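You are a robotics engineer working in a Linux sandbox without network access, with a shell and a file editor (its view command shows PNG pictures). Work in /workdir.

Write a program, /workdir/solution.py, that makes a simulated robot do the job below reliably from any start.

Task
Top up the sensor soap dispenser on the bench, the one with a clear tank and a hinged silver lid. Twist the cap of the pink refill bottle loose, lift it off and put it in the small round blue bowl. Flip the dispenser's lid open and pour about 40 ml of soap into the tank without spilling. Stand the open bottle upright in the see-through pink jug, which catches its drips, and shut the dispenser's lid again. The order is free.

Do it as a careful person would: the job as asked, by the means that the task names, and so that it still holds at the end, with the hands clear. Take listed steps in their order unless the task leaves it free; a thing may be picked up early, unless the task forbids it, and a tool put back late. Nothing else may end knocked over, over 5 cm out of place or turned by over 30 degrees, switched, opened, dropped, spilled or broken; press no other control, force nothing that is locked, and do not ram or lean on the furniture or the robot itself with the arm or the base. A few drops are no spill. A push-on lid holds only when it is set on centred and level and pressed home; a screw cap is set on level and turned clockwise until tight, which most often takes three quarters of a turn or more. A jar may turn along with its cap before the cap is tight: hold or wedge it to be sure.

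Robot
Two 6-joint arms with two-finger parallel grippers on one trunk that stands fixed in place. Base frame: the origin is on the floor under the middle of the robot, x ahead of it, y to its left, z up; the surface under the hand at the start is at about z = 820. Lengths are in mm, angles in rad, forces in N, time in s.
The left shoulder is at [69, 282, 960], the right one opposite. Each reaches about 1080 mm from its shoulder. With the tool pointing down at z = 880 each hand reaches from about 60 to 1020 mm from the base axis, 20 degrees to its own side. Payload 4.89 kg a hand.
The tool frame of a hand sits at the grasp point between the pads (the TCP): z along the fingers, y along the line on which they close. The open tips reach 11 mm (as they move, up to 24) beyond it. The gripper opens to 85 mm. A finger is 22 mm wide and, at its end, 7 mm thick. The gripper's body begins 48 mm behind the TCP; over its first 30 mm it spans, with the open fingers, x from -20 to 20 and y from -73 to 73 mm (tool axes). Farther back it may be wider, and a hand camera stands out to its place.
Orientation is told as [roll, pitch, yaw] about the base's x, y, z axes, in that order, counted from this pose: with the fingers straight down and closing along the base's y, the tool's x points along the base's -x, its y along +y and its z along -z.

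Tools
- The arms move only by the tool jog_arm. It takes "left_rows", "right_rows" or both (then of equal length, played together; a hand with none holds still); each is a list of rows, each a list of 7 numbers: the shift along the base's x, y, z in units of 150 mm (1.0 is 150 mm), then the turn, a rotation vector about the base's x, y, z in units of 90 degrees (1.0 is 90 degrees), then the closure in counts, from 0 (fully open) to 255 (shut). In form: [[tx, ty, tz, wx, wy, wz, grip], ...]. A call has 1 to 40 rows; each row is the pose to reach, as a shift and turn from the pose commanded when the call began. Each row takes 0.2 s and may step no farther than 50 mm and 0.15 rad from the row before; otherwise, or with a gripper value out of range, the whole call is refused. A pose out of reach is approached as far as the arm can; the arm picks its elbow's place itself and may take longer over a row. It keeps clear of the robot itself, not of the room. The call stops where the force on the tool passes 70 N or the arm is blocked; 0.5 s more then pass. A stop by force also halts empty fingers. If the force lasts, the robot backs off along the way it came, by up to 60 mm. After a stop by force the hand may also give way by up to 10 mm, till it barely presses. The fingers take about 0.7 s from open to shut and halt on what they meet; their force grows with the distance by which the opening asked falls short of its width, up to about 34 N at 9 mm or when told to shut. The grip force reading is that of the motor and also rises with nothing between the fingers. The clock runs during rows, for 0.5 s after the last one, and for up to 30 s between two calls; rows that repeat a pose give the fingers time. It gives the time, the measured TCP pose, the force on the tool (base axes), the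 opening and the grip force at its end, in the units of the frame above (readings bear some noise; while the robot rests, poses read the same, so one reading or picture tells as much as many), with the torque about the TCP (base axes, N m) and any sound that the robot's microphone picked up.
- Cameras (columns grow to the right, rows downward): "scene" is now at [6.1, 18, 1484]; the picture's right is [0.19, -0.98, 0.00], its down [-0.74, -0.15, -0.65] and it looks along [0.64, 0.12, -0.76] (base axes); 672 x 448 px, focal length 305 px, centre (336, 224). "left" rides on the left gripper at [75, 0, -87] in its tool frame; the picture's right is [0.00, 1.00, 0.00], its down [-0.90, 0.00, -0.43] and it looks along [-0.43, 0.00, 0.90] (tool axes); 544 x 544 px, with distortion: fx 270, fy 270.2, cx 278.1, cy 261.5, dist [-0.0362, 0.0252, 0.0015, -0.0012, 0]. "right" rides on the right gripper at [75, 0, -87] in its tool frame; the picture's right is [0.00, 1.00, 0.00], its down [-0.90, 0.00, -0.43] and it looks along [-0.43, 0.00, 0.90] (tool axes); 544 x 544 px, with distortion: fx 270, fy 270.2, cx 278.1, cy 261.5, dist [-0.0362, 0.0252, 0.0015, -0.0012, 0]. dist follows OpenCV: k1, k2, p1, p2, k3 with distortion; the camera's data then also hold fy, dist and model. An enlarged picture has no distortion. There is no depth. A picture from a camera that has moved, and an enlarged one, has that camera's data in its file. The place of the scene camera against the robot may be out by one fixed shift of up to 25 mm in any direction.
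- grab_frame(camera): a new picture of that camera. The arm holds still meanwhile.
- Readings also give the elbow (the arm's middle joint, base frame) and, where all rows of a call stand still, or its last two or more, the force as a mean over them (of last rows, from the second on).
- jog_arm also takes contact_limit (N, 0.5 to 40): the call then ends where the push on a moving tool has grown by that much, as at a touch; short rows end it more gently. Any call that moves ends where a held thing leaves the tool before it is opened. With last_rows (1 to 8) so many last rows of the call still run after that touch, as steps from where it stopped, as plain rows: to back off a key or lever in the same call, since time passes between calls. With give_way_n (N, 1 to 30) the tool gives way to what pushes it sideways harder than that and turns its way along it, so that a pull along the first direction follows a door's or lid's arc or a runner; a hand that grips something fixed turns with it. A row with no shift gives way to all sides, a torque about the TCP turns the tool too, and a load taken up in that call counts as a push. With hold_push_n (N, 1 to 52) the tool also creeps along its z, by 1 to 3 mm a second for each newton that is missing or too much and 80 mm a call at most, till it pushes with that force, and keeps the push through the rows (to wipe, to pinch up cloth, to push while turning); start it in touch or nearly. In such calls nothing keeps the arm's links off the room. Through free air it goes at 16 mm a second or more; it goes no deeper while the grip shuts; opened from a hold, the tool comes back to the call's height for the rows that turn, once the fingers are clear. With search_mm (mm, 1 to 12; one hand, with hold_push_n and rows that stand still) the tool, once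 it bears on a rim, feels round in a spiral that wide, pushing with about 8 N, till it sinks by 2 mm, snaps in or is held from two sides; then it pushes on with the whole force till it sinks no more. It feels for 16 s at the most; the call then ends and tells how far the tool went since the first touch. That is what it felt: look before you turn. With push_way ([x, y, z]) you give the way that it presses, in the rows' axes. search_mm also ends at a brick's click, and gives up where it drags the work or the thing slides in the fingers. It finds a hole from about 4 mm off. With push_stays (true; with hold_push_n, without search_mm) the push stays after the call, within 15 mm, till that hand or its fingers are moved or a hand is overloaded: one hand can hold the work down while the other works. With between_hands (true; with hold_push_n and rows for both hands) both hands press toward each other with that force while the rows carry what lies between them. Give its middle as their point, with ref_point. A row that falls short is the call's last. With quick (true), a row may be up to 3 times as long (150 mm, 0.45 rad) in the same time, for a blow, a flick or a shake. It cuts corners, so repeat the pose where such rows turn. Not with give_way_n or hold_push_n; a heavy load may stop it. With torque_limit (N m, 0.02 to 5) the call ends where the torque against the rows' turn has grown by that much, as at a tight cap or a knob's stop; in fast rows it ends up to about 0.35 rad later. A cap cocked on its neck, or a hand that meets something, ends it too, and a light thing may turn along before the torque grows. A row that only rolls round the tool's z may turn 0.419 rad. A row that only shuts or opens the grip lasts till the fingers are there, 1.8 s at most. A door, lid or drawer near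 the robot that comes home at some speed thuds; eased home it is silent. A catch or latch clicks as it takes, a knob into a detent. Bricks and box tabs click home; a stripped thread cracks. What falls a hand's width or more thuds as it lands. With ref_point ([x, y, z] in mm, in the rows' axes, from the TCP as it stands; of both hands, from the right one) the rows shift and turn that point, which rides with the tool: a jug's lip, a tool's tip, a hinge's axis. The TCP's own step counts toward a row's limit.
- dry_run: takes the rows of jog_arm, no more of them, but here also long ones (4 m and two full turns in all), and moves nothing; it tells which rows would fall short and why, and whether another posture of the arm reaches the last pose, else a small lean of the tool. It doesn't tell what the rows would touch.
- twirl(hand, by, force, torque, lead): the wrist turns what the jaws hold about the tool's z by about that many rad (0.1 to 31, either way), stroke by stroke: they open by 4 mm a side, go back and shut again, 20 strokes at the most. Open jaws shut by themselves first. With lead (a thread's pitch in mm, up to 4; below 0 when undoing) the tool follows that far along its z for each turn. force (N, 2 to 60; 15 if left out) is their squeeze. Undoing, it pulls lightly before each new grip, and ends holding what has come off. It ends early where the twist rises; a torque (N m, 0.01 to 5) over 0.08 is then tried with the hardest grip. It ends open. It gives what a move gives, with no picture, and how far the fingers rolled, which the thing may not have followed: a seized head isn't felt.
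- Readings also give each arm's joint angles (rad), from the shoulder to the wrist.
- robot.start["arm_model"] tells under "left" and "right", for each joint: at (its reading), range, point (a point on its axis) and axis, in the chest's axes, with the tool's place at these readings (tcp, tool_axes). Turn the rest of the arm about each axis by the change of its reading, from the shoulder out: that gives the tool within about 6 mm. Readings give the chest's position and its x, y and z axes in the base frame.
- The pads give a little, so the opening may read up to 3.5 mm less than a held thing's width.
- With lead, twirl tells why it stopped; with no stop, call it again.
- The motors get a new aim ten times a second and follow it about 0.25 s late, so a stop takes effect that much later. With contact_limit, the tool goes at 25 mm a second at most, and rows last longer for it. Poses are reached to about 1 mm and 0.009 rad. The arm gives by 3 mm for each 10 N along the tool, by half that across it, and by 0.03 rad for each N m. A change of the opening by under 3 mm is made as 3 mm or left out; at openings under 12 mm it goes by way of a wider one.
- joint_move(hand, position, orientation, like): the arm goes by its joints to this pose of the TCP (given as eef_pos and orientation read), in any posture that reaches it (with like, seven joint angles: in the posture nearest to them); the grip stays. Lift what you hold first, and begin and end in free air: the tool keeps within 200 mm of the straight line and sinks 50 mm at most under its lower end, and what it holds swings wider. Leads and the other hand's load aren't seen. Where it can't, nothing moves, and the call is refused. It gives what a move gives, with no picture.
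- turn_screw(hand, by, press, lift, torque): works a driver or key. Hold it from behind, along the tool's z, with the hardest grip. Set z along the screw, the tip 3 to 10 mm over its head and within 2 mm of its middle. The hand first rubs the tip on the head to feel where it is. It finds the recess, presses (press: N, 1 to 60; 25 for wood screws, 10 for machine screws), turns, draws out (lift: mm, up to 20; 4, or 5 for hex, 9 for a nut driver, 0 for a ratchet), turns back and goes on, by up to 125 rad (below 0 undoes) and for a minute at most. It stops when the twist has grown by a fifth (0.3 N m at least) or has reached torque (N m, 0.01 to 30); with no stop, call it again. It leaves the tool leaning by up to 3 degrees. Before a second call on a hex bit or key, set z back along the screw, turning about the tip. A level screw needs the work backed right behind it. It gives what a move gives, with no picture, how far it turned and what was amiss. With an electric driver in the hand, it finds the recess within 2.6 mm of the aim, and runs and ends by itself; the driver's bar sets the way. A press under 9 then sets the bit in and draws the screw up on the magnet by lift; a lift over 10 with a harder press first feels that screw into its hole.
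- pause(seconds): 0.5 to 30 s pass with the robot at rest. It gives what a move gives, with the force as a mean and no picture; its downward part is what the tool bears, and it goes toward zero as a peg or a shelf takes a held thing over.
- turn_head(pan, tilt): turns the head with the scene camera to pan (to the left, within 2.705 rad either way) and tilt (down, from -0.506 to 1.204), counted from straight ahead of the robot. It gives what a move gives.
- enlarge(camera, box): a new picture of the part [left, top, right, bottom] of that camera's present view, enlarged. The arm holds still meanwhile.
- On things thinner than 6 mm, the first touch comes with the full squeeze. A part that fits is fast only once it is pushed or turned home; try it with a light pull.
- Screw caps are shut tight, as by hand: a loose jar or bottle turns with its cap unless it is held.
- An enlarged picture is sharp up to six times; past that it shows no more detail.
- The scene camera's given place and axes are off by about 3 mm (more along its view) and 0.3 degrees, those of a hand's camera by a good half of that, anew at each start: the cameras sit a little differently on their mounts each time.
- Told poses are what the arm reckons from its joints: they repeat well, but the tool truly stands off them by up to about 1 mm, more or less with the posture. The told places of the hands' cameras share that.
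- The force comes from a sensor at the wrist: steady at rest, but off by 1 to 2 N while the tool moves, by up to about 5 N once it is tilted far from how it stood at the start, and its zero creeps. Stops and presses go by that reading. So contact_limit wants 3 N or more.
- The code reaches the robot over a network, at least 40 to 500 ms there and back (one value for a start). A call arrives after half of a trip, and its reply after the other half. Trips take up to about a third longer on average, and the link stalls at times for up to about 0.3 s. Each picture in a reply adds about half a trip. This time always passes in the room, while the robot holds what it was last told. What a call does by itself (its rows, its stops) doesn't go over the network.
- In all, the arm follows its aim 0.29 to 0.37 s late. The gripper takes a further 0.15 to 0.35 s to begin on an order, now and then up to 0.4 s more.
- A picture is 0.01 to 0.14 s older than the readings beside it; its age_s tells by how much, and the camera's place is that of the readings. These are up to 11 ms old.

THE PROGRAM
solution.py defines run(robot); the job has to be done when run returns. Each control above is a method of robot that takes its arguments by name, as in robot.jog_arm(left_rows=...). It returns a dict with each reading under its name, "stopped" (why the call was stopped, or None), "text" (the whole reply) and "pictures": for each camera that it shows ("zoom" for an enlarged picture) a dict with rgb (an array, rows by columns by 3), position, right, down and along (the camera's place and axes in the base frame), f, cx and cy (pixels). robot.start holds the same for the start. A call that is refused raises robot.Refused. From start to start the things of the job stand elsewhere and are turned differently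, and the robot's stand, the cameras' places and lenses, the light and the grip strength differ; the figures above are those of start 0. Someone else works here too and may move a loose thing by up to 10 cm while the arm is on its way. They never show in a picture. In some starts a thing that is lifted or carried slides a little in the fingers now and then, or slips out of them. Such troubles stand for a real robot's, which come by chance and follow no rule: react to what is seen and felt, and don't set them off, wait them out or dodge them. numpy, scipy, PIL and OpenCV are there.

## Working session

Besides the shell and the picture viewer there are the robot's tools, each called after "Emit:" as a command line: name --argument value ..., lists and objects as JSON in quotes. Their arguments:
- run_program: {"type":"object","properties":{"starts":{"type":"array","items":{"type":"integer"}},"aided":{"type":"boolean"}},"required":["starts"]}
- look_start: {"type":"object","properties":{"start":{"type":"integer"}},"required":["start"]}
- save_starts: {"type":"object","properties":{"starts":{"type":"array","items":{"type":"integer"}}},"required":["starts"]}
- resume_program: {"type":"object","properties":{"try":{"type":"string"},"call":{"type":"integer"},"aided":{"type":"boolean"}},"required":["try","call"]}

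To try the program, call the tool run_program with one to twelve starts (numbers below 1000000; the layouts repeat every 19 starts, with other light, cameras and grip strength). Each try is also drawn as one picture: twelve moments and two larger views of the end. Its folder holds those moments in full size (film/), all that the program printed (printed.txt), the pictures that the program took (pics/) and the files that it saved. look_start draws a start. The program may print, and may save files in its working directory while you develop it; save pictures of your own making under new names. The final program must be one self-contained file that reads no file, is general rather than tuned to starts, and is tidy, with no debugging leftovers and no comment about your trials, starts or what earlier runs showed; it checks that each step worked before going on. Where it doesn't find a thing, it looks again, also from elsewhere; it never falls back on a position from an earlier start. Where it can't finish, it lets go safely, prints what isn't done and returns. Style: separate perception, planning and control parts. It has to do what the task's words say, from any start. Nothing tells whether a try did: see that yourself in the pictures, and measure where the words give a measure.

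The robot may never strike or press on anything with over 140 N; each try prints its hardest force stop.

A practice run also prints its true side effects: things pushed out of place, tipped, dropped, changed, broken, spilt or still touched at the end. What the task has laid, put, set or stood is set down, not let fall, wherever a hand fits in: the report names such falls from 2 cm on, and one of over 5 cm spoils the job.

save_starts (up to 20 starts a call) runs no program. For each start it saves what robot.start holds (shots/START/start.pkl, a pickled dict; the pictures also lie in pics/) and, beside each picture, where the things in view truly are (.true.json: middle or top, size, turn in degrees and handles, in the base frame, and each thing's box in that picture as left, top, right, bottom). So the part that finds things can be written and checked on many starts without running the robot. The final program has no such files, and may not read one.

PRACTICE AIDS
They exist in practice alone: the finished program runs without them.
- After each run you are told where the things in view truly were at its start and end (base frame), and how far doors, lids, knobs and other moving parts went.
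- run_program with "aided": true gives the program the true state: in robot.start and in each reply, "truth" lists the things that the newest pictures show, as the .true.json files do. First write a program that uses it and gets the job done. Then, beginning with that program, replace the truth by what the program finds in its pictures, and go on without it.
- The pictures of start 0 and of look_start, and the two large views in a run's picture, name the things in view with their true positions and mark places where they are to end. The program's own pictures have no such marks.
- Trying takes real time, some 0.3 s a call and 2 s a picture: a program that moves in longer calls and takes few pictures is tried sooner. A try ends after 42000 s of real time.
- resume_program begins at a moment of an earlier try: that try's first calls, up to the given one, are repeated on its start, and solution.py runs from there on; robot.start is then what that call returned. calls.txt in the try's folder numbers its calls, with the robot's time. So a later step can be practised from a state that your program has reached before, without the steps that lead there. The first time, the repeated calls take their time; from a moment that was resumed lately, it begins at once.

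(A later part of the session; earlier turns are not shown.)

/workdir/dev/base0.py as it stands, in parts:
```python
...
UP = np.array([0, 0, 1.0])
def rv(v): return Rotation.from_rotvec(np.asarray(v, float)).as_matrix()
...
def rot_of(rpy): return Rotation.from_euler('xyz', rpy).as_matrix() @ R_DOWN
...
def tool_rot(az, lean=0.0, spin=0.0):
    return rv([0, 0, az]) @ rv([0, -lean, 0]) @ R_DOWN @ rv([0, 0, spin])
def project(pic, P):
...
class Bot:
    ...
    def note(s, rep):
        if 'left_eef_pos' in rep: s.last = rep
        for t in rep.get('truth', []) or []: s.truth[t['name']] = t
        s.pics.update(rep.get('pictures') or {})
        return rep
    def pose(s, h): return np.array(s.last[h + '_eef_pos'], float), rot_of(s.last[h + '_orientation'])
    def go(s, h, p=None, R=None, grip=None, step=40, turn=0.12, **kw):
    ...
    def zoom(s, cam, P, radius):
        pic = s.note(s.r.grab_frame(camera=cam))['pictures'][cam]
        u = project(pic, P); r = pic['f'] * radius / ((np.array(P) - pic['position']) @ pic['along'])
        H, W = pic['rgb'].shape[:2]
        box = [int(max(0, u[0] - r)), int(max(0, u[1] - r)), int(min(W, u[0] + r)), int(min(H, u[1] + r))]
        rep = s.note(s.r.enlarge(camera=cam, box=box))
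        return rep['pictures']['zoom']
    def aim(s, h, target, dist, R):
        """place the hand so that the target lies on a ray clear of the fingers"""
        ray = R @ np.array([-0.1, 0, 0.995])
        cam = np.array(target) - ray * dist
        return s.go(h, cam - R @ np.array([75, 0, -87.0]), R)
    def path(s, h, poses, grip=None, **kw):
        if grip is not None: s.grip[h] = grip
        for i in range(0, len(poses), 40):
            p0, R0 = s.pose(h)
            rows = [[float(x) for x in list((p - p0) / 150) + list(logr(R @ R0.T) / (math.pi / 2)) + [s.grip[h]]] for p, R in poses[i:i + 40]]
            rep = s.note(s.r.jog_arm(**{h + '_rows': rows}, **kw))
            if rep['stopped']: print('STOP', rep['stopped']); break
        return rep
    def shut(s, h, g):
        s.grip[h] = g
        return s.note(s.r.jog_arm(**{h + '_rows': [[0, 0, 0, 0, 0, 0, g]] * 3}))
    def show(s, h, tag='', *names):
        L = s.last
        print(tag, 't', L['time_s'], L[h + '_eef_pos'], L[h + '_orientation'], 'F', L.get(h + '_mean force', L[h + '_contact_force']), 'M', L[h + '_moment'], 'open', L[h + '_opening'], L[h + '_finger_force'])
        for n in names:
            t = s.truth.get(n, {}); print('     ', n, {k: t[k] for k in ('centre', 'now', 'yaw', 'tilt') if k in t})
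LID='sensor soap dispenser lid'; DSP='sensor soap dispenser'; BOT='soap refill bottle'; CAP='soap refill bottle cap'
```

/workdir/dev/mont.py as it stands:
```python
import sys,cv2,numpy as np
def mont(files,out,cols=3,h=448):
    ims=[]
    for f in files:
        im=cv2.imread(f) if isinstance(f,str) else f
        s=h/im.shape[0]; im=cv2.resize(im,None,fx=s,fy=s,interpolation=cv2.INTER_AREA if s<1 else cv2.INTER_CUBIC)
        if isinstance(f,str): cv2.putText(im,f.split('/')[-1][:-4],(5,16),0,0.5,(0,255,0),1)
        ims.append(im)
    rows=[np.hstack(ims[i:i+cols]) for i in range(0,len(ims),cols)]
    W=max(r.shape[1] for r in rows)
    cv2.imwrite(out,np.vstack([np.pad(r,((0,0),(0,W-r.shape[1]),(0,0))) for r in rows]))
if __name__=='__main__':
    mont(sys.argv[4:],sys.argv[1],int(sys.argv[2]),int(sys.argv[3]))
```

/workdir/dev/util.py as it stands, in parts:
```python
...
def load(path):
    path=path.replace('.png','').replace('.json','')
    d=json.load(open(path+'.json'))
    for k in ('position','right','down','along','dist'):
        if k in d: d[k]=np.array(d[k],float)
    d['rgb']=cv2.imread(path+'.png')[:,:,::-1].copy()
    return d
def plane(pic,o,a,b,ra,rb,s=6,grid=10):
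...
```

View /workdir/v/a.png

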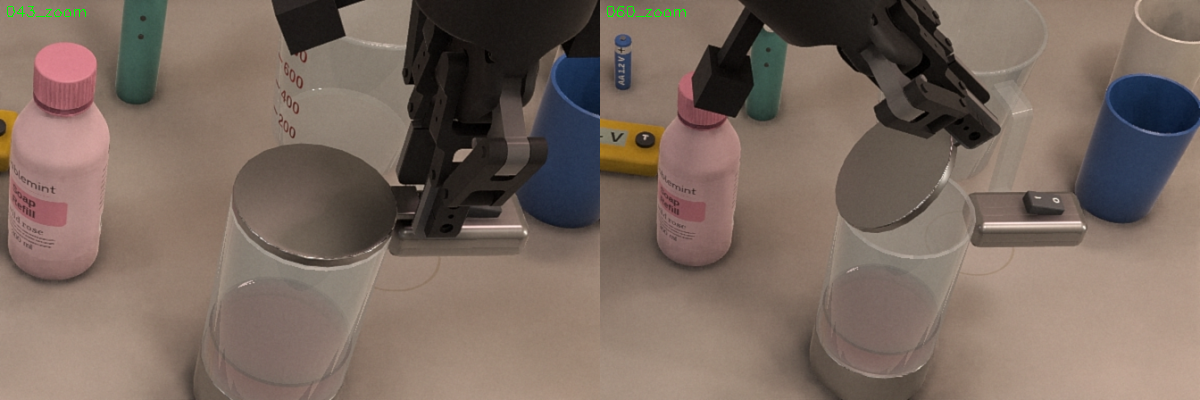

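```bash
cd /workdir/dev && cat > kin0.py <<'EOF'
SIDE = {'left': 1, 'right': -1}
def ik(hand, p, R, flip=1):
    s = SIDE[hand]; B = np.array([60, 420.0 * s, 960]); tz = R[:, 2]
    W = p - 242 * tz - B; d = math.hypot(W[0], W[1])
    if d < 140: return None
    phi = math.atan2(W[1], W[0]) + s * math.asin(134 / d)
    f = np.array([math.cos(phi), math.sin(phi), 0]); n = np.array([-f[1], f[0], 0])
    a5 = np.cross(tz, n); m = np.linalg.norm(a5)
    if m < 1e-6: return None
    a5 *= flip / m
    th = math.atan2(-a5[2], a5 @ f); q5 = math.atan2(flip * m, -s * tz @ n)
    q6 = -s * math.atan2(np.cross(-a5, R[:, 0]) @ tz, -a5 @ R[:, 0])
    r, h = (W - 100 * a5) @ f, (W - 100 * a5)[2]
    c = (r * r + h * h - 425 ** 2 - 392 ** 2) / (2 * 425 * 392)
    if abs(c) > 1: return None
    q3 = math.acos(c); q1 = math.atan2(r, h) - math.atan2(392 * math.sin(q3), 425 + 392 * c)
    q4 = (q1 + q3 - th + 1.335) % (2 * math.pi) - 1.335
    return np.array([-s * phi, q1, 0, q3, q4, q5, q6])
EOF
python3 -c "
exec(open('base0.py').read()); exec(open('kin0.py').read())
np.set_printoptions(precision=3,suppress=True)
print(ik('right',np.array([409.5, -101.1, 1068.9]),rot_of([0.002, -1.004, 0.195])),[0.642, -0.145, 0.0, 2.452, 3.266, 1.943, 0.251])
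print(ik('left',np.array([464.6, 313.4, 1273.3]),rot_of([0,0,0])))
for az in (0,20,45,60):
  for H in ([480,0,1080],[520,0,1080],[520,-50,1080],[480,60,1080]):
    print(az,H,ik('right',np.array(H,float),tool_rot(math.radians(az),math.pi/2,math.pi)))
"

```

```text
[ 0.642 -0.145  0.     2.453  3.265  1.942  0.252] [0.642, -0.145, 0.0, 2.452, 3.266, 1.943, 0.251]
[-0.068 -0.168  0.     1.384  1.216  1.571 -0.068]
0 [480, 0, 1080] [ 0.872  0.581  0.     2.017  4.168  2.443 -3.142]
0 [520, 0, 1080] [ 0.805  0.605  0.     1.965  4.14   2.376 -3.142]
0 [520, -50, 1080] [ 0.721  0.543  0.     2.097  4.211  2.292 -3.142]
0 [480, 60, 1080] [ 0.951  0.662  0.     1.844  4.076  2.522 -3.142]
20 [480, 0, 1080] [0.7   0.488 0.    2.218 4.277 1.921 3.142]
20 [520, 0, 1080] [0.634 0.516 0.    2.156 4.243 1.856 3.142]
20 [520, -50, 1080] [0.519 0.463 0.    2.273 4.307 1.741 3.142]
20 [480, 60, 1080] [0.811 0.56  0.    2.061 4.192 2.033 3.142]
45 [480, 0, 1080] [0.395 0.44  0.    2.324 4.335 1.18  3.142]
45 [520, 0, 1080] [0.352 0.478 0.    2.239 4.288 1.137 3.142]
45 [520, -50, 1080] [0.211 0.439 0.    2.328 4.337 0.996 3.142]
45 [480, 60, 1080] [0.548 0.499 0.    2.194 4.264 1.333 3.142]
60 [480, 0, 1080] [0.238 0.458 0.    2.285 4.313 0.762 3.142]
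60 [520, 0, 1080] [0.213 0.502 0.    2.187 4.26  0.737 3.142]
60 [520, -50, 1080] [0.077 0.47  0.    2.257 4.298 0.6   3.142]
60 [480, 60, 1080] [0.396 0.508 0.    2.175 4.253 0.92  3.142]
```

```bash
cd /workdir/dev && cat > e3.py <<'EOF'
def swing(b, h, c, u, a0, a1, beta):
    ax = np.cross(u, UP); piv = c - 41.5 * u; piv[2] = 972
    Q = lambda a: rv(ax * math.radians(a))
    R0 = Q(-beta) @ tool_rot(math.atan2(u[1], u[0]))
    tabc = piv + u * 88 + UP * 3.3
    if beta == 0: p0 = piv + u * 94.5 + UP * (24 - 0.3)
    else: p0 = tabc - R0[:, 2] * (24 - 3.5) + R0[:, 0] * -3
    arc = lambda a: (piv + Q(a) @ (p0 - piv), Q(a) @ R0)
    p, R = arc(a0)
    b.go(h, p - R[:, 2] * 30, R, grip=160); b.go(h, p, R, contact_limit=4)
    b.shut(h, 215); b.zoom('scene', c + UP * 30, 90); b.show(h, 'pinched', LID, DSP)
    b.path(h, [arc(a) for a in np.linspace(a0, a1, 20)[1:]])
    b.note(b.r.grab_frame(camera='scene')); b.show(h, 'swung', LID, DSP)
    b.shut(h, 160); p, R = arc(a1); b.go(h, p - R[:, 2] * 30, R)
    b.note(b.r.grab_frame(camera='scene')); b.show(h, 'off', LID, DSP)
def run(robot):
    b = Bot(robot); T = b.truth; h = 'right'
    lid = T[LID]; c = np.array(lid['centre']); piv = np.array(lid['pivot'])
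    u = np.array(lid['handles'][0]) - piv; u[2] = 0; u /= np.linalg.norm(u)
    b.go(h, c + UP * 150)
    swing(b, h, c, u, 0, 45, 0)
    swing(b, h, c, u, 45, 98, 72)
    b.go(h, b.pose(h)[0] + UP * 40); b.go(h, [420, -250, 1180], tool_rot(0.4))
    cap = np.array(T[CAP]['centre']); az = math.radians(25)
    RL = tool_rot(az - math.pi / 2)
    b.go('left', [cap[0], cap[1], 1100], RL, grip=80)
    b.note(robot.pause(seconds=2)); b.show('left', 'empty')
    b.go('left', [cap[0], cap[1], 975.5], RL); b.shut('left', 255); b.show('left', 'cap gripped')
    b.go('left', [cap[0], cap[1], 1100], RL)
    b.note(robot.pause(seconds=2)); b.show('left', 'full')
    H = np.array([500, 90, 1100.0]); b.go('left', H)
    G = H - UP * (155.5 - 62); RR = tool_rot(az, math.radians(65))
    b.go(h, G - RR[:, 2] * 110, RR, grip=0); robot.grab_frame(camera=h); b.go(h, G, RR, contact_limit=4)
    b.shut(h, 255); b.zoom('scene', G + UP * 40, 130); b.show(h, 'body gripped', BOT, CAP); b.show('left')
    rep = b.note(robot.twirl(hand='left', by=-12, force=30, torque=2, lead=-3)); print(rep['text'])
    b.zoom('scene', G + UP * 40, 130); b.show(h, 'twirled', BOT, CAP); b.show('left')
EOF
cat base0.py kin0.py e3.py > ../solution.py
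```

```text
(no output)
```

Emit:
run_program --starts '[0]' --aided true

```text
start 0: the program ran to its end; ended at 89 s after 39 calls; force stops 0; side effects: soap refill is still touched; soap refill/cap is still touched; picture: runs/004_start0/film.png
truly, at the start (base frame, mm): soap refill bottle middle [613.0, 84.0, 894.0], turned -129.0 degrees; soap bowl middle [421.0, 194.0, 840.0], turned 167.0 degrees; sensor soap dispenser lid middle [526.0, -53.0, 975.0], turned to -0.0 degrees (shut 0.0, open 100.0); sensor soap dispenser middle [533.0, -83.0, 895.0], turned 12.0 degrees; pink mug top [445.0, 428.0, 824.0], turned -34.0 degrees; sensor soap dispenser switch middle [542.0, -130.0, 973.0], turned to -0.0 degrees (shut 0.0, open 24.0); soap refill bottle cap middle [613.0, 84.0, 961.0], turned -129.0 degrees; water mug middle [460.0, 418.0, 877.0], turned -34.0 degrees
truly, at the end (base frame, mm): soap refill bottle middle [500.0, 90.0, 1019.0], turned -129.0 degrees; soap bowl middle [421.0, 194.0, 840.0], turned 167.0 degrees; sensor soap dispenser lid middle [515.0, -3.0, 1013.0], turned to 97.0 degrees (shut 0.0, open 100.0); sensor soap dispenser middle [532.0, -82.0, 895.0], turned 12.0 degrees; pink mug top [445.0, 428.0, 824.0], turned -34.0 degrees; soap refill bottle cap middle [500.0, 90.0, 1095.0], turned -119.0 degrees; sensor soap dispenser switch middle [542.0, -129.0, 973.0], turned to -0.0 degrees (shut 0.0, open 24.0); battery tester test button middle [695.0, 136.0, 839.0], slid to -0.0 (shut 0.0, open 2.0); electric toothbrush button middle [755.0, 50.0, 920.0], slid to -0.0 (shut 0.0, open 2.0); battery tester middle [695.0, 193.0, 829.0], turned -90.0 degrees; electric toothbrush middle [770.0, 50.0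, 931.0], turned -90.0 degrees; battery tester minus spring middle [695.0, 255.0, 829.0], slid to -0.0 (shut 0.0, open 3.0); measuring jug middle [734.0, -99.0, 883.0], turned -150.0 degrees; rechargeable battery middle [780.0, 170.0, 845.0], turned -90.0 degrees; rechargeable battery middle [780.0, 205.0, 845.0], turned -90.0 degrees; rechargeable battery middle [780.0, 240.0, 845.0], turned -90.0 degrees
truly, parts that move: sensor soap dispenser lid turns from 0 (shut) to 100 (open) degrees: -0 at the start, -0 to 97.1 on the way, 97 at the end; sensor soap dispenser switch turns from 0 (shut) to 24 (open) degrees: -0 at the start, -0 to -0 on the way, -0 at the end; electric toothbrush button slides from 0 (shut) to 2 (open) mm: -0 at the start, -0 to -0 on the way, -0 at the end; battery tester test button slides from 0 (shut) to 2 (open) mm: -0 at the start, -0 to -0 on the way, -0 at the end; make-up drawer slides from 0 (shut) to 495 (open) mm: 0 at the start, 0 to 0 on the way, 0 at the end; battery tester minus spring slides from 0 (shut) to 3 (open) mm: -0 at the start, -0 to -0 on the way, -0 at the end
[0.0, -0.452, -1.363] F [0.0, -2.1, 0.3] M [0.2, -0.02, 0.08] open 20.1 20.1
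      sensor soap dispenser lid {'centre': [515.0, -3.0, 1013.0], 'now': 97.1}
      sensor soap dispenser {'centre': [532.0, -82.0, 895.0], 'yaw': 12.0, 'tilt': 0}
off t 32.6 [510.3, 21.7, 1104.8] [0.0, -0.454, -1.363] F [0.0, -0.7, 0.0] M [0.1, 0.02, 0.02] open 31.2 0.2
      sensor soap dispenser lid {'centre': [515.0, -3.0, 1013.0], 'now': 97.0}
      sensor soap dispenser {'centre': [532.0, -82.0, 895.0], 'yaw': 12.0, 'tilt': 0}
empty t 44.0 [612.8, 84.8, 1100.4] [-0.002, 0.004, -1.133] F [0.24, -0.19, -0.93] M [0.04, 0.03, 0.0] open 58.5 0.1
cap gripped t 48.5 [613.5, 83.3, 975.5] [0.004, -0.002, -1.133] F [0.03, -0.36, 0.35] M [0.12, -0.03, 0.03] open 33.6 33.6
full t 52.7 [613.0, 84.4, 1099.2] [0.002, -0.005, -1.133] F [0.02, 0.1, -2.93] M [-0.03, -0.02, 0.0] open 33.6 33.5
body gripped t 64.8 [500.8, 90.5, 1006.1] [0.014, -1.134, 0.426] F [-3.74, 1.46, 1.38] M [-0.09, -0.07, -0.34] open 55.2 33.9
      soap refill bottle {'centre': [500.0, 90.0, 1019.0], 'yaw': -129.0, 'tilt': 0}
      soap refill bottle cap {'centre': [500.0, 90.0, 1086.0], 'yaw': -129.0, 'tilt': 0}
 t 64.8 [499.9, 89.5, 1100.1] [0.0, 0.0, -1.141] F [0.13, -0.17, -3.12] M [-0.05, -0.07, 0.0] open 33.6 33.4
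time_s: 88.9
left_eef_pos: [499.7, 90.3, 1109.3]
left_orientation: [-0.002, -0.005, 2.175]
left_contact_force: [0.0, -0.6, -0.1]
left_moment: [0.08, 0.0, 0.01]
left_opening: 33.6
left_finger_force: 33.7
left_joint angles: [0.4, 0.103, 0.0, 1.548, 1.648, 1.576, 2.574]
left_elbow: [96.9, 397.1, 1383.1]
right_eef_pos: [501.3, 90.3, 1006.4]
right_orientation: [0.007, -1.136, 0.431]
right_contact_force: [-3.0, 1.6, 0.6]
right_moment: [-0.08, -0.1, -0.38]
right_opening: 55.2
right_finger_force: 33.4
right_joint angles: [0.763, 0.471, 0.0, 2.056, 3.643, 1.862, 0.143]
right_elbow: [195.0, -281.9, 1338.9]
chest position: [0.1, 0.1, 960.1]
chest axes: [[1.0, 0.0, 0.0], [0.0, 1.0, 0.0], [0.0, 0.0, 1.0]]
head pan, tilt: [0.192, 0.862]
fingers rolled: -6.458
strokes: 3
stopped: it has come off its thread and is still held
twirled t 88.9 [501.3, 90.3, 1006.4] [0.007, -1.136, 0.431] F [-3.0, 1.6, 0.6] M [-0.08, -0.1, -0.38] open 55.2 33.4
      soap refill bottle {'centre': [500.0, 90.0, 1019.0], 'yaw': -129.0, 'tilt': 0}
      soap refill bottle cap {'centre': [500.0, 90.0, 1095.0], 'yaw': -119.0, 'tilt': 0}
 t 88.9 [499.7, 90.3, 1109.3] [-0.002, -0.005, 2.175] F [0.0, -0.6, -0.1] M [0.08, 0.0, 0.01] open 33.6 33.7
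```

```bash
cd /workdir; P=runs/004_start0/pics; python3 dev/mont.py v/a.png 3 340 $(ls $P/*zoom.png) $(ls $P/*right.png | tail -1) runs/004_start0/film/11*; tail -3 runs/004_start0/calls.txt
```

```text
37 88.9 s twirl
38 89.0 s grab_frame
39 89.2 s enlarge
```

View /workdir/v/a.png

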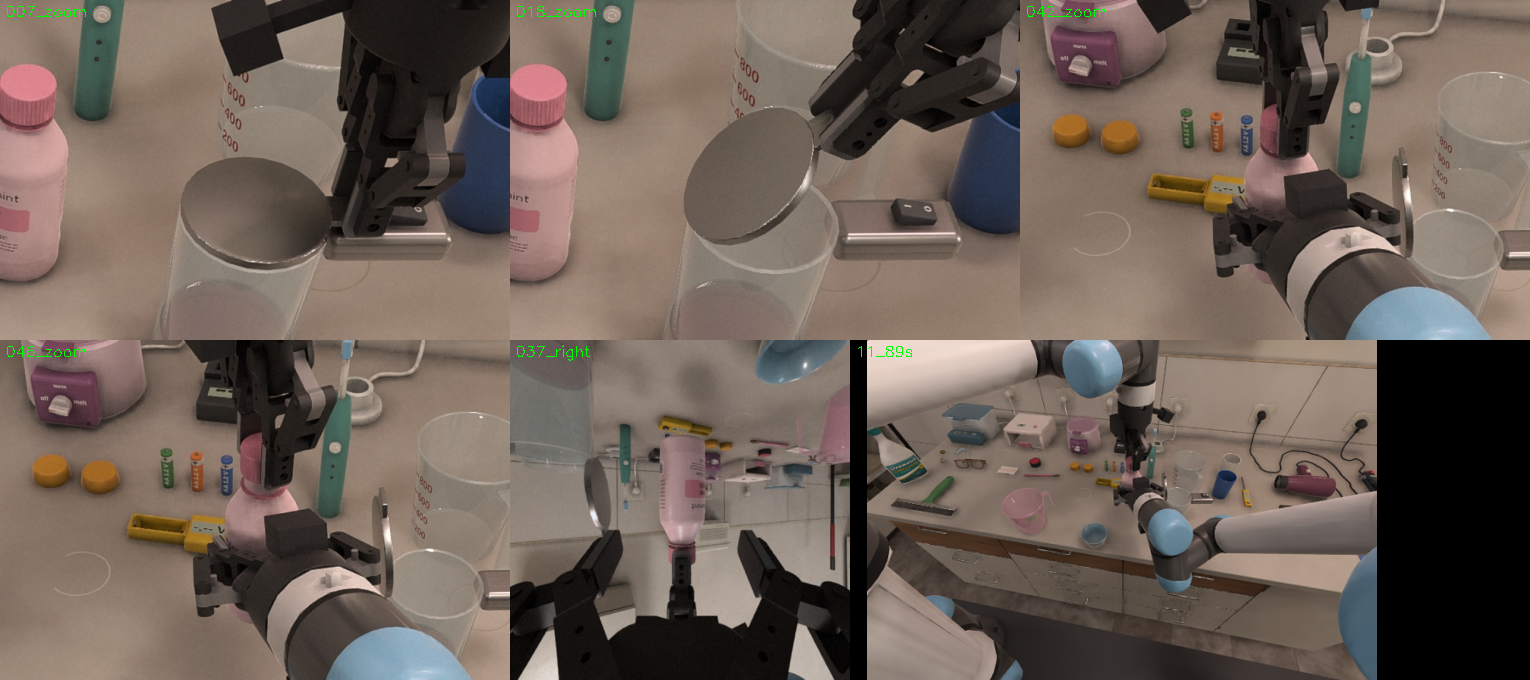

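```bash
cd /workdir/dev && cat > e4.py <<'EOF'
def run(robot):
    b = Bot(robot); T = b.truth; h = 'right'; b.grip = {'left': 255, 'right': 255}
    b.note(robot.grab_frame(camera='scene'))
    c = np.array([525.7, -52.0, 0]); bowl = np.array([421, 194, 0.])
    p, R = b.pose('left'); b.go('left', p + UP * 50)
    b.zoom('scene', p - UP * 20, 50); b.zoom('left', p - UP * 20, 40)
    base = np.array([500, 90, 945.0]); pr, Rr = b.pose(h)
    b.go('left', [421, 230, 1160], tool_rot(0)); b.go(h, [450, -150, 1120], tool_rot(0.2, math.radians(65)))
    b.go('left', bowl + UP * 900, grip=255); b.go('left', bowl + UP * 840, step=3, contact_limit=3); b.note(robot.grab_frame(camera='scene')); b.show('left', 'cap down', CAP)
    b.shut('left', 130); b.go('left', bowl + UP * 1050); b.zoom('left', bowl + UP * 840, 70); b.show('left', 'cap in', CAP)
    b.go('left', [450, 230, 1050], grip=0)
    b.aim('left', c + UP * 905, 290, tool_rot(math.radians(-68), math.radians(62)))
    Gp = Rr.T @ (base - pr); GR = Rr.T @ rv([0, 0, math.radians(25)])
    al = math.radians(12); d = np.array([math.cos(al), math.sin(al), 0])
    def pour(th, z=992):
        B = rv([0, 0, al]) @ rv([0, math.radians(th), 0])
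        lip = c - 8 * d + UP * z
        o = lip - B @ np.array([13, 0, 148.0]); R = B @ GR.T
        return o - R @ Gp, R
    b.go(h, *pour(35, 1160)); b.go(h, *pour(50, 1040)); 
    prev = 50
    def look(tag):
        b.note(robot.pause(seconds=2)); b.show(h, tag)
        b.zoom('left', c + UP * 925, 85)
    look('50')
    b.zoom('scene', c + UP * 925, 85)
    for th in (55, 60, 64, 68, 72, 75, 78, 81, 84):
        b.path(h, [pour(t, np.interp(t, [50, 65, 80], [1040, 1005, 995])) for t in np.linspace(prev, th, 8)[1:]]); prev = th
        look(str(th)); b.note(robot.grab_frame(camera='scene')); b.show(h, '', BOT)
    b.zoom('scene', c + UP * 925, 85)
EOF
cat base0.py kin0.py e4.py > ../solution.py
```

```text
(no output)
```

Emit:
resume_program --try "runs/004_start0" --call 39 --aided true

```text
start 0: the program ran to its end; ended at 170 s after 71 calls; force stops 0; side effects: soap refill tipped; spilled 19 ml or g; soap refill is still touched; something was spilt; picture: runs/005_start0/film.png
truly, at the start (base frame, mm): soap refill bottle middle [613.0, 84.0, 894.0], turned -129.0 degrees; soap bowl middle [421.0, 194.0, 840.0], turned 167.0 degrees; sensor soap dispenser lid middle [526.0, -53.0, 975.0], turned to -0.0 degrees (shut 0.0, open 100.0); sensor soap dispenser middle [533.0, -83.0, 895.0], turned 12.0 degrees; pink mug top [445.0, 428.0, 824.0], turned -34.0 degrees; sensor soap dispenser switch middle [542.0, -130.0, 973.0], turned to -0.0 degrees (shut 0.0, open 24.0); soap refill bottle cap middle [613.0, 84.0, 961.0], turned -129.0 degrees; water mug middle [460.0, 418.0, 877.0], turned -34.0 degrees
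truly, at the end (base frame, mm): soap refill bottle middle [444.0, -69.0, 999.0], turned -91.0 degrees; soap bowl middle [422.0, 194.0, 840.0], turned 167.0 degrees; sensor soap dispenser lid middle [522.0, -53.0, 975.0], turned to -0.0 degrees (shut 0.0, open 100.0); sensor soap dispenser middle [532.0, -82.0, 895.0], turned 19.0 degrees; sensor soap dispenser switch middle [547.0, -127.0, 973.0], turned to -0.0 degrees (shut 0.0, open 24.0); soap refill bottle cap middle [423.0, 194.0, 839.0], turned 116.0 degrees; electric toothbrush button middle [755.0, 50.0, 920.0], slid to -0.0 (shut 0.0, open 2.0); battery tester middle [695.0, 193.0, 829.0], turned -90.0 degrees; measuring jug middle [734.0, -99.0, 883.0], turned -150.0 degrees; electric toothbrush middle [770.0, 50.0, 931.0], turned -90.0 degrees; tumbler middle [720.0, -230.0, 868.0], turned -90.0 degrees; water mug middle [460.0, 418.0, 877.0], turned -34.0 degrees; rechargeable battery middle [780.0, 170.0, 845.0], turned -90.0 degrees; make-up drawer middle [663.0, -150.0, 656.0], slid to 0.0 (shut 0.0, open 495.0); bath thermometer middle [751.0, -330.0, 826.0], turned 0.0 degrees
truly, parts that move: sensor soap dispenser lid turns from 0 (shut) to 100 (open) degrees: -0 at the start, -0 to 97.1 on the way, -0 at the end; sensor soap dispenser switch turns from 0 (shut) to 24 (open) degrees: -0 at the start, -0 to -0 on the way, -0 at the end; electric toothbrush button slides from 0 (shut) to 2 (open) mm: -0 at the start, -0 to -0 on the way, -0 at the end; battery tester test button slides from 0 (shut) to 2 (open) mm: -0 at the start, -0 to -0 on the way, -0 at the end; make-up drawer slides from 0 (shut) to 495 (open) mm: 0 at the start, 0 to 0 on the way, 0 at the end; battery tester minus spring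 slides from 0 (shut) to 3 (open) mm: -0 at the start, -0 to -0 on the way, -0 at the end; dental drawer slides from 0 (shut) to 495 (open) mm: 0 at the start, 0 to 0 on the way, 0 at the end; bath thermometer button slides from 0 (shut) to 2 (open) mm: -0 at the start, -0 to -0 on the way, -0 at the end
}
60 t 131.4 [439.0, -70.1, 984.0] [-0.002, -0.086, 0.213] F [0.16, 0.1, -2.18] M [0.0, -0.01, 0.0] open 55.2 33.8
 t 131.4 [439.0, -70.1, 984.0] [-0.002, -0.086, 0.213] F [0.16, 0.1, -2.18] M [0.0, -0.01, 0.0] open 55.2 33.8
      soap refill bottle {'centre': [449.0, -68.0, 990.0], 'yaw': -124.0, 'tilt': 60}
64 t 136.8 [436.5, -71.2, 980.9] [0.007, -0.026, 0.204] F [-2.08, -0.61, 1.12] M [0.05, -0.18, 0.01] open 55.2 33.3
 t 136.8 [436.5, -71.2, 980.9] [0.007, -0.026, 0.204] F [-2.08, -0.61, 1.12] M [0.05, -0.18, 0.01] open 55.2 33.3
      soap refill bottle {'centre': [446.0, -69.0, 987.0], 'yaw': -121.0, 'tilt': 63}
68 t 142.2 [434.7, -72.1, 981.3] [0.003, 0.054, 0.204] F [-1.56, -0.05, -0.38] M [-0.02, -0.06, 0.02] open 55.2 33.4
 t 142.2 [434.7, -72.1, 981.3] [0.003, 0.054, 0.204] F [-1.56, -0.05, -0.38] M [-0.02, -0.06, 0.02] open 55.2 33.4
      soap refill bottle {'centre': [445.0, -70.0, 986.0], 'yaw': -116.0, 'tilt': 68}
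72 t 147.5 [434.3, -71.1, 984.7] [0.005, 0.121, 0.21] F [-1.57, -0.41, -0.73] M [0.03, 0.01, 0.01] open 55.2 33.5
 t 147.5 [434.3, -71.1, 984.7] [0.005, 0.121, 0.21] F [-1.57, -0.41, -0.73] M [0.03, 0.01, 0.01] open 55.2 33.5
      soap refill bottle {'centre': [445.0, -69.0, 989.0], 'yaw': -111.0, 'tilt': 72}
75 t 152.9 [433.2, -72.5, 986.5] [-0.003, 0.176, 0.21] F [0.46, -0.17, -3.05] M [0.04, 0.09, 0.01] open 55.2 34.0
 t 152.9 [433.2, -72.5, 986.5] [-0.003, 0.176, 0.21] F [0.46, -0.17, -3.05] M [0.04, 0.09, 0.01] open 55.2 34.0
      soap refill bottle {'centre': [444.0, -70.0, 990.0], 'yaw': -107.0, 'tilt': 75}
78 t 158.3 [432.5, -71.8, 990.8] [0.005, 0.227, 0.204] F [1.15, -0.03, -3.42] M [-0.02, 0.2, 0.01] open 55.2 33.7
 t 158.3 [432.5, -71.8, 990.8] [0.005, 0.227, 0.204] F [1.15, -0.03, -3.42] M [-0.02, 0.2, 0.01] open 55.2 33.7
      soap refill bottle {'centre': [444.0, -70.0, 994.0], 'yaw': -102.0, 'tilt': 78}
81 t 163.8 [432.2, -72.5, 992.7] [-0.003, 0.274, 0.211] F [1.07, -0.3, -3.09] M [0.02, 0.2, 0.0] open 55.2 33.5
 t 163.8 [432.2, -72.5, 992.7] [-0.003, 0.274, 0.211] F [1.07, -0.3, -3.09] M [0.02, 0.2, 0.0] open 55.2 33.5
      soap refill bottle {'centre': [444.0, -70.0, 995.0], 'yaw': -97.0, 'tilt': 80}
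84 t 169.3 [432.5, -71.8, 997.7] [0.007, 0.33, 0.202] F [1.44, -1.28, -3.22] M [0.16, 0.22, -0.05] open 55.2 33.2
 t 169.3 [432.5, -71.8, 997.7] [0.007, 0.33, 0.202] F [1.44, -1.28, -3.22] M [0.16, 0.22, -0.05] open 55.2 33.2
      soap refill bottle {'centre': [444.0, -69.0, 999.0], 'yaw': -91.0, 'tilt': 84}
```

View /workdir/runs/005_start0/film.png

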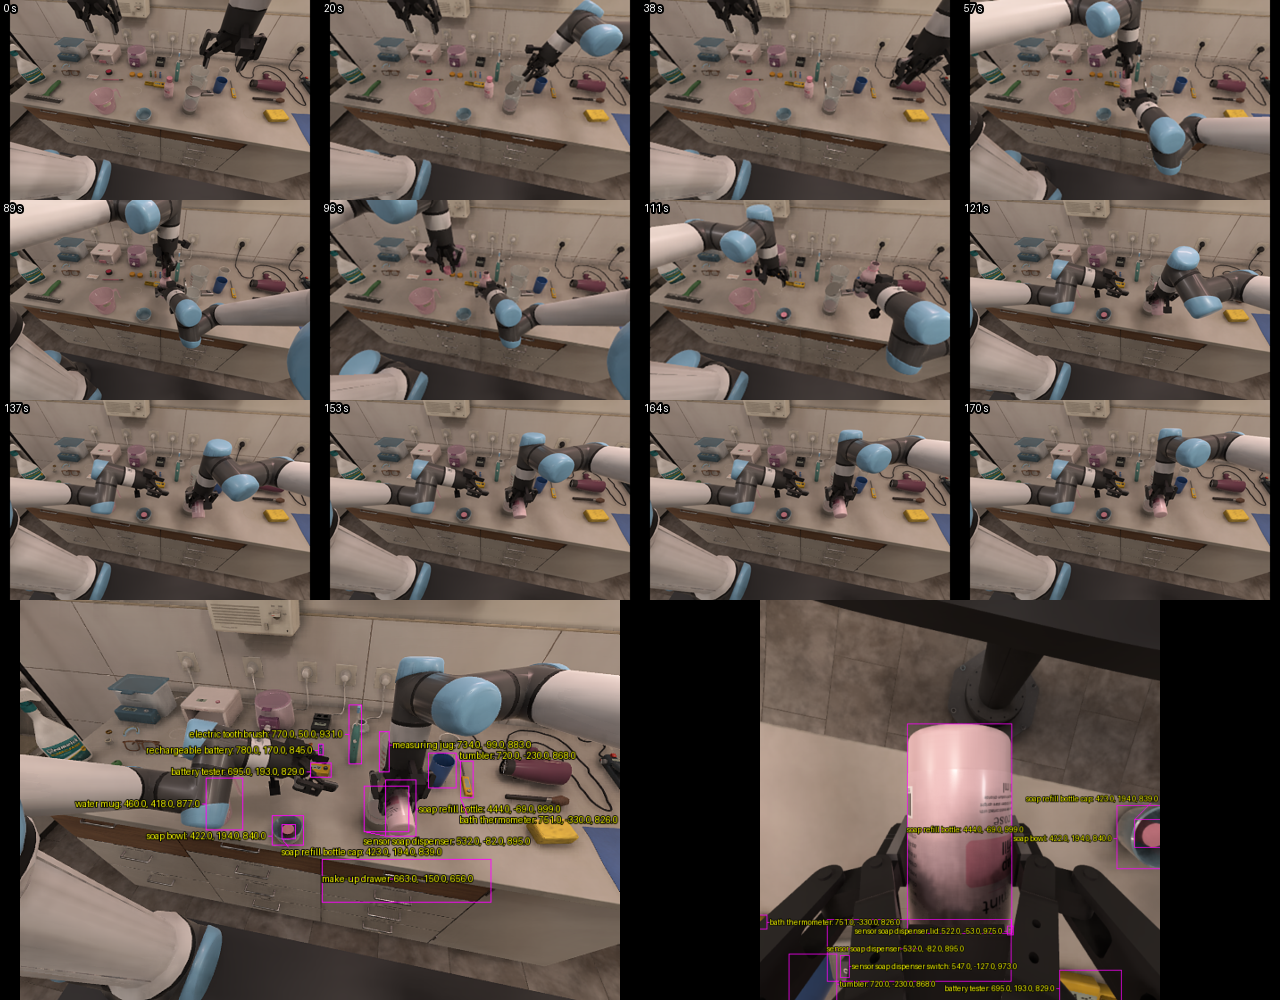

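```bash
cd /workdir/dev && sed -i "s/b.go(h, \[450, -150, 1120\], tool_rot(0.2, math.radians(65)))/b.go(h, [500, 60, 1060]); b.go(h, [500, 60, 1200]); b.go(h, [480, -150, 1200], tool_rot(0.2, math.radians(65)))/; s/for th in (55, 60, 64, 68, 72, 75, 78, 81, 84)/for th in (60, 68, 72, 75, 78, 81, 84, 84, 84, 87, 87, 87, 70, 70)/; s/\[1040, 1005, 995\]/[1040, 1010, 995]/; s/; b.note(robot.grab_frame(camera='scene')); b.show(h, '', BOT)//" e4.py && cat base0.py kin0.py e4.py > ../solution.py
```

```text
(no output)
```

Emit:
resume_program --try "runs/004_start0" --call 39 --aided true

```text
start 0: the program ran to its end; ended at 197 s after 84 calls; force stops 0; side effects: soap refill tipped; soap refill is still touched; picture: runs/006_start0/film.png
truly, at the start (base frame, mm): soap refill bottle middle [613.0, 84.0, 894.0], turned -129.0 degrees; soap bowl middle [421.0, 194.0, 840.0], turned 167.0 degrees; sensor soap dispenser lid middle [526.0, -53.0, 975.0], turned to -0.0 degrees (shut 0.0, open 100.0); sensor soap dispenser middle [533.0, -83.0, 895.0], turned 12.0 degrees; pink mug top [445.0, 428.0, 824.0], turned -34.0 degrees; sensor soap dispenser switch middle [542.0, -130.0, 973.0], turned to -0.0 degrees (shut 0.0, open 24.0); soap refill bottle cap middle [613.0, 84.0, 961.0], turned -129.0 degrees; water mug middle [460.0, 418.0, 877.0], turned -34.0 degrees
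truly, at the end (base frame, mm): soap refill bottle middle [445.0, -69.0, 991.0], turned -113.0 degrees; soap bowl middle [422.0, 194.0, 840.0], turned 167.0 degrees; sensor soap dispenser lid middle [515.0, -3.0, 1013.0], turned to 97.0 degrees (shut 0.0, open 100.0); sensor soap dispenser middle [532.0, -82.0, 895.0], turned 12.0 degrees; sensor soap dispenser switch middle [542.0, -129.0, 973.0], turned to -0.0 degrees (shut 0.0, open 24.0); soap refill bottle cap middle [422.0, 194.0, 839.0], turned 117.0 degrees; electric toothbrush button middle [755.0, 50.0, 920.0], slid to -0.0 (shut 0.0, open 2.0); battery tester middle [695.0, 193.0, 829.0], turned -90.0 degrees; measuring jug middle [734.0, -99.0, 883.0], turned -150.0 degrees; electric toothbrush middle [770.0, 50.0, 931.0], turned -90.0 degrees; tumbler middle [720.0, -230.0, 868.0], turned -90.0 degrees; water mug middle [460.0, 418.0, 877.0], turned -34.0 degrees; rechargeable battery middle [780.0, 170.0, 845.0], turned -90.0 degrees; rechargeable battery middle [780.0, 205.0, 845.0], turned -90.0 degrees; bath thermometer button middle [681.0, -330.0, 834.0], slid to -0.0 (shut 0.0, open 2.0); rechargeable battery middle [780.0, 240.0, 845.0], turned -90.0 degrees
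truly, parts that move: sensor soap dispenser lid turns from 0 (shut) to 100 (open) degrees: -0 at the start, -0 to 97 on the way, 97 at the end; sensor soap dispenser switch turns from 0 (shut) to 24 (open) degrees: -0 at the start, -0 to -0 on the way, -0 at the end; battery tester test button slides from 0 (shut) to 2 (open) mm: -0 at the start, -0 to -0 on the way, -0 at the end; electric toothbrush button slides from 0 (shut) to 2 (open) mm: -0 at the start, -0 to -0 on the way, -0 at the end; battery tester minus spring slides from 0 (shut) to 3 (open) mm: -0 at the start, -0 to -0 on the way, -0 at the end; dental drawer slides from 0 (shut) to 495 (open) mm: 0 at the start, 0 to 0 on the way, 0 at the end; bath thermometer button slides from 0 (shut) to 2 (open) mm: -0 at the start, -0 to -0 on the way, -0 at the end
STOP stopped in row 18 (left hand): the force on the tool changed by as much as was asked; the commanded pose now lies on the row's line, as far along as the tool got
cap down t 107.1 [421.6, 194.2, 853.0] [-0.002, 0.0, 0.005] F [0.4, -0.4, 0.5] M [-0.03, 0.0, 0.03] open 33.6 33.5
      soap refill bottle cap {'centre': [422.0, 194.0, 839.0], 'yaw': 116.0, 'tilt': 0}
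cap in t 110.8 [419.8, 193.8, 1050.1] [-0.002, 0.0, 0.005] F [0.1, 0.3, -1.0] M [-0.04, 0.02, 0.01] open 42.3 0.2
      soap refill bottle cap {'centre': [422.0, 194.0, 839.0], 'yaw': 117.0, 'tilt': 0}
50 t 122.5 [445.8, -68.5, 993.1] [0.006, -0.263, 0.206] F [-0.35, 0.44, -2.11] M [-0.06, -0.07, -0.02] open 55.2 33.8
60 t 128.2 [439.0, -71.4, 986.6] [0.002, -0.085, 0.206] F [0.95, 0.65, -2.38] M [-0.09, 0.11, 0.0] open 55.2 33.9
68 t 133.4 [434.9, -72.1, 985.7] [0.003, 0.049, 0.213] F [0.45, 0.24, -2.48] M [-0.03, 0.06, 0.0] open 55.2 33.8
72 t 138.6 [433.2, -71.2, 987.3] [0.005, 0.12, 0.206] F [0.98, -0.29, -2.94] M [0.02, 0.14, 0.0] open 55.2 33.8
75 t 143.8 [433.9, -72.1, 989.1] [-0.003, 0.17, 0.204] F [0.63, -0.05, -2.58] M [0.01, 0.08, 0.01] open 55.2 33.6
78 t 149.0 [433.0, -72.3, 991.4] [0.0, 0.228, 0.208] F [0.92, -0.4, -2.92] M [0.05, 0.17, 0.0] open 55.2 33.9
81 t 154.2 [431.8, -71.4, 992.4] [0.002, 0.274, 0.209] F [1.18, -0.75, -3.03] M [0.09, 0.21, -0.02] open 55.2 33.5
84 t 159.5 [432.3, -72.3, 998.1] [0.002, 0.335, 0.209] F [1.43, -0.9, -3.17] M [0.1, 0.24, -0.04] open 55.2 33.6
84 t 164.7 [432.3, -72.3, 998.1] [0.002, 0.335, 0.209] F [1.41, -0.85, -3.08] M [0.09, 0.23, -0.03] open 55.2 33.1
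84 t 169.8 [432.9, -72.3, 997.6] [0.002, 0.326, 0.209] F [1.54, -0.79, -3.09] M [0.08, 0.26, -0.02] open 55.2 33.3
87 t 175.0 [432.7, -72.3, 1002.5] [0.002, 0.382, 0.202] F [1.62, -1.04, -3.48] M [0.13, 0.32, -0.07] open 55.2 33.6
87 t 180.3 [432.7, -72.3, 1002.5] [0.002, 0.382, 0.202] F [1.67, -1.03, -3.47] M [0.09, 0.3, -0.06] open 55.2 33.7
87 t 185.4 [432.6, -71.4, 1001.8] [0.002, 0.382, 0.211] F [1.7, -0.86, -2.82] M [0.09, 0.31, -0.04] open 55.2 33.1
70 t 190.6 [434.0, -72.4, 987.5] [-0.002, 0.088, 0.208] F [0.96, -0.04, -2.64] M [-0.02, 0.11, 0.01] open 55.2 33.5
70 t 195.8 [434.7, -71.4, 986.3] [0.007, 0.085, 0.21] F [0.8, -0.3, -2.33] M [0.04, 0.11, 0.01] open 55.2 33.4
```

```bash
cd /workdir; P=runs/006_start0/pics; ls $P/*zoom.png | wc -l; python3 -c "
import sys,glob; sys.path.insert(0,'dev')
from util import *
fs=sorted(glob.glob('$P/*zoom.png')); print([f[-12:-9] for f in fs])
ims=[cv2.imread(f) for f in fs]
ims=[np.clip(i*1.4,0,255).astype(np.uint8) for i in ims]
sel=[ims[0],ims[1],ims[2],ims[4]]+[i[::-1,::-1].copy() for i in (ims[3],ims[9],ims[10],ims[11],ims[13],ims[14],ims[16],ims[18])]
mont(sel,'v/a.png',4,390)
"
```

```text
21
['051', '055', '057', '070', '079', '081', '085', '090', '095', '099', '104', '109', '113', '118', '122', '127', '131', '136', '140', '145', '147']
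```

View /workdir/v/a.png

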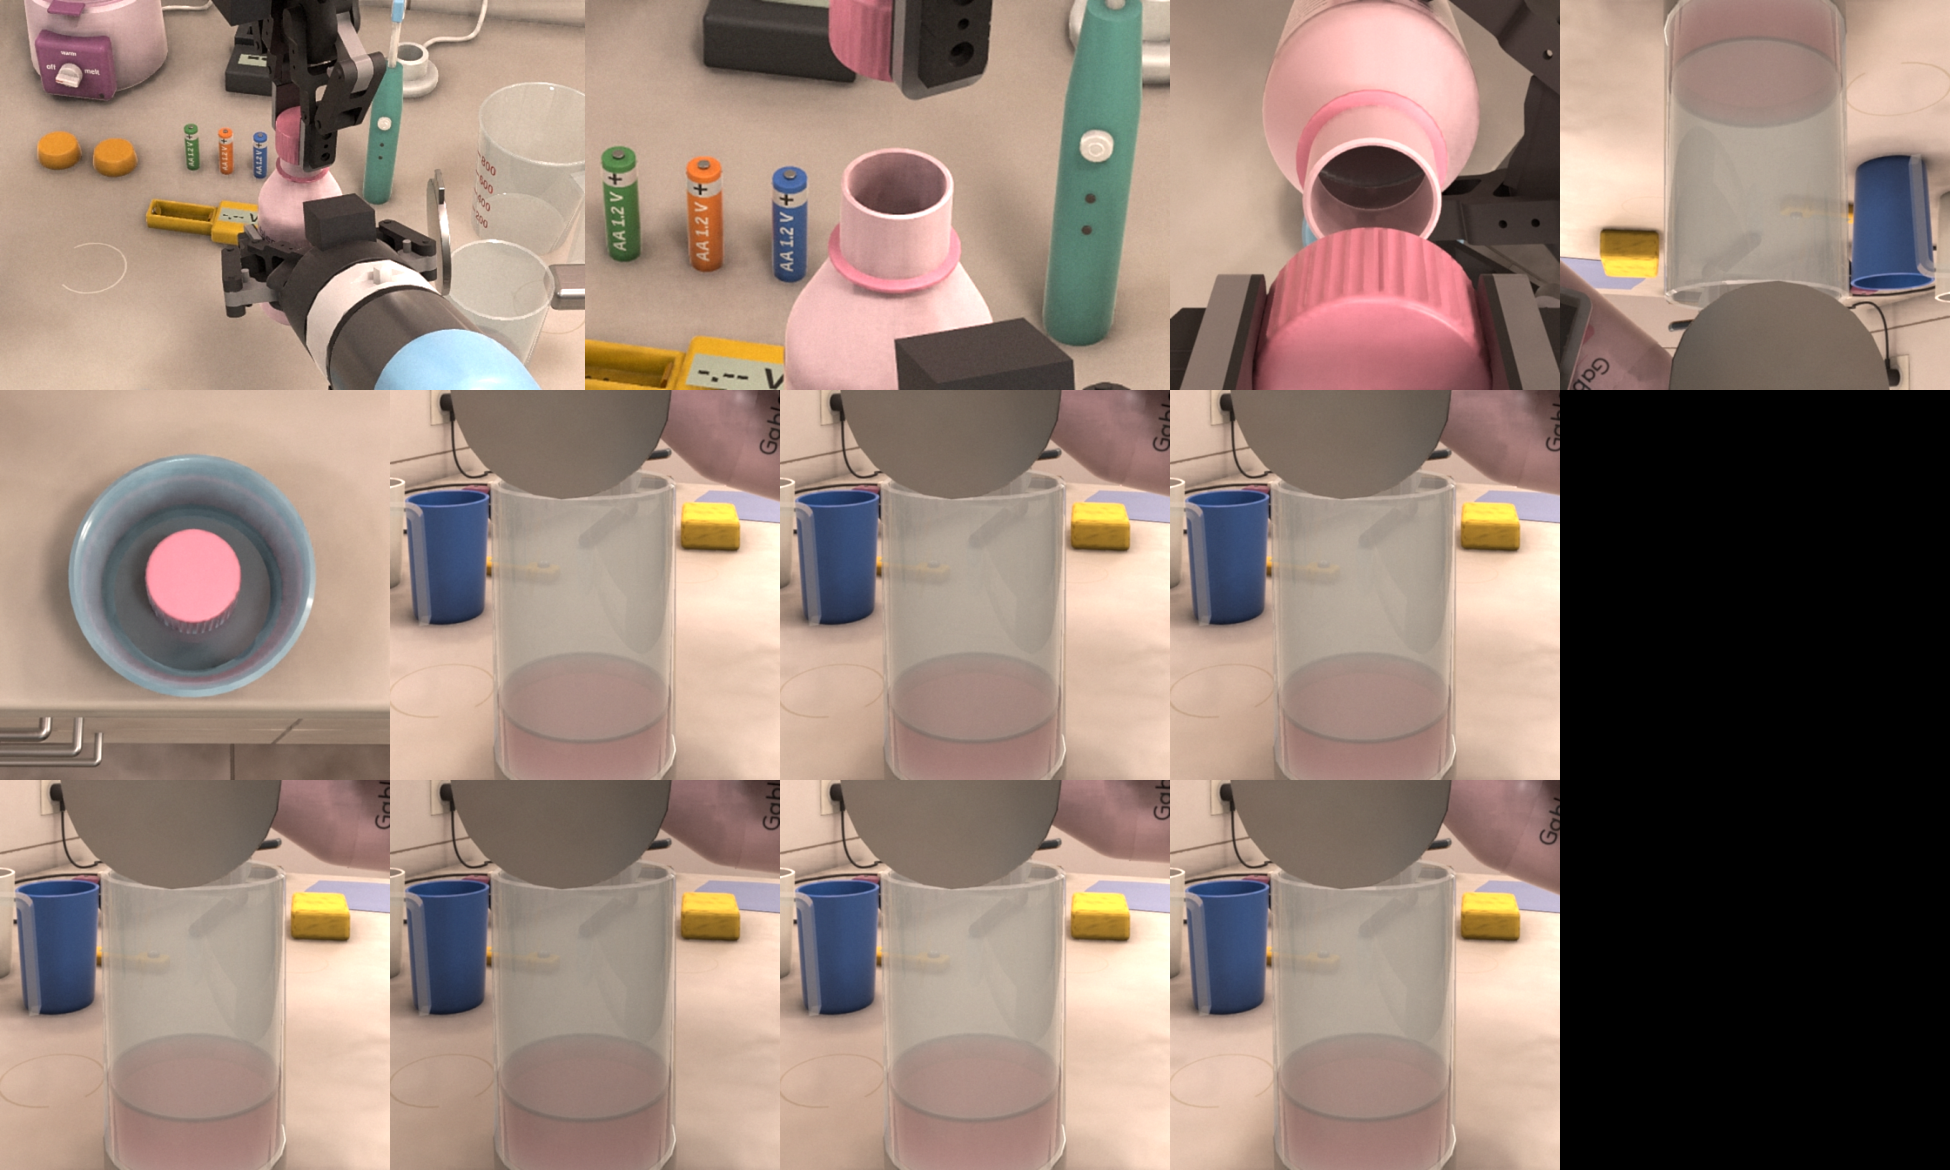

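```bash
cd /workdir; cat > dev/lv.py <<'EOF'
import sys,glob; sys.path.insert(0,'/workdir/dev')
from util import *
from scipy.ndimage import gaussian_filter1d
def unwrap(pic,c,r,zs,half=60):
    d=pic['position'][:2]-c; a0=np.arctan2(d[1],d[0]); a=a0+np.radians(np.linspace(-half,half,121))
    P=np.zeros((len(zs),len(a),3)); P[...,0]=c[0]+r*np.cos(a); P[...,1]=c[1]+r*np.sin(a); P[...,2]=zs[:,None]
    u=project(pic,P).astype(np.float32)
    return cv2.remap(pic['rgb'].astype(np.float32),u[...,0],u[...,1],cv2.INTER_LINEAR)
if __name__=='__main__':
    fs=sorted(glob.glob('runs/006_start0/pics/*zoom.png')); fs=[fs[4]]+fs[6:-1]
    c=np.array([525.7,-52.0]); zs=np.arange(850,930,0.1)
    for f,th in zip(fs,(50,60, 68, 72, 75, 78, 81, 84, 84, 84, 87, 87, 87, 70, 70)):
        p=load(f); U=unwrap(p,c,35.5,zs); g=U.mean(2).mean(1)
        v=gaussian_filter1d(g,6,order=2); v[:150]=0
        print(th,round(zs[v.argmax()],1),round(v.max()*1000))
    p=load(fs[0]); d=c-p['position'][:2]; d/=np.linalg.norm(d)
    i1=plane(p,[*c,0],[d[1],-d[0],0],[0,0,1],(-50,50),(840,990),6)
    i2=plane(p,[*c,886],[d[1],-d[0],0],[*d,0],(-50,50),(-75,75),6)
    p=load('runs/006_start0/pics/055_zoom.png'); i3=plane(p,[500,90,1093],[0,-1,0],[1,0,0],(-25,25),(-37.5,37.5),12,5)
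    cv2.imwrite('v/a.png',np.hstack([i1,i2,i3]))
EOF
python3 dev/lv.py
```

```text
50 873.7 75
60 873.7 87
68 873.7 75
72 873.7 76
75 873.7 81
78 873.7 78
81 873.7 81
84 878.2 83
84 878.2 77
84 878.2 70
87 878.2 74
87 878.2 81
87 878.2 77
70 878.4 76
70 878.3 82
```

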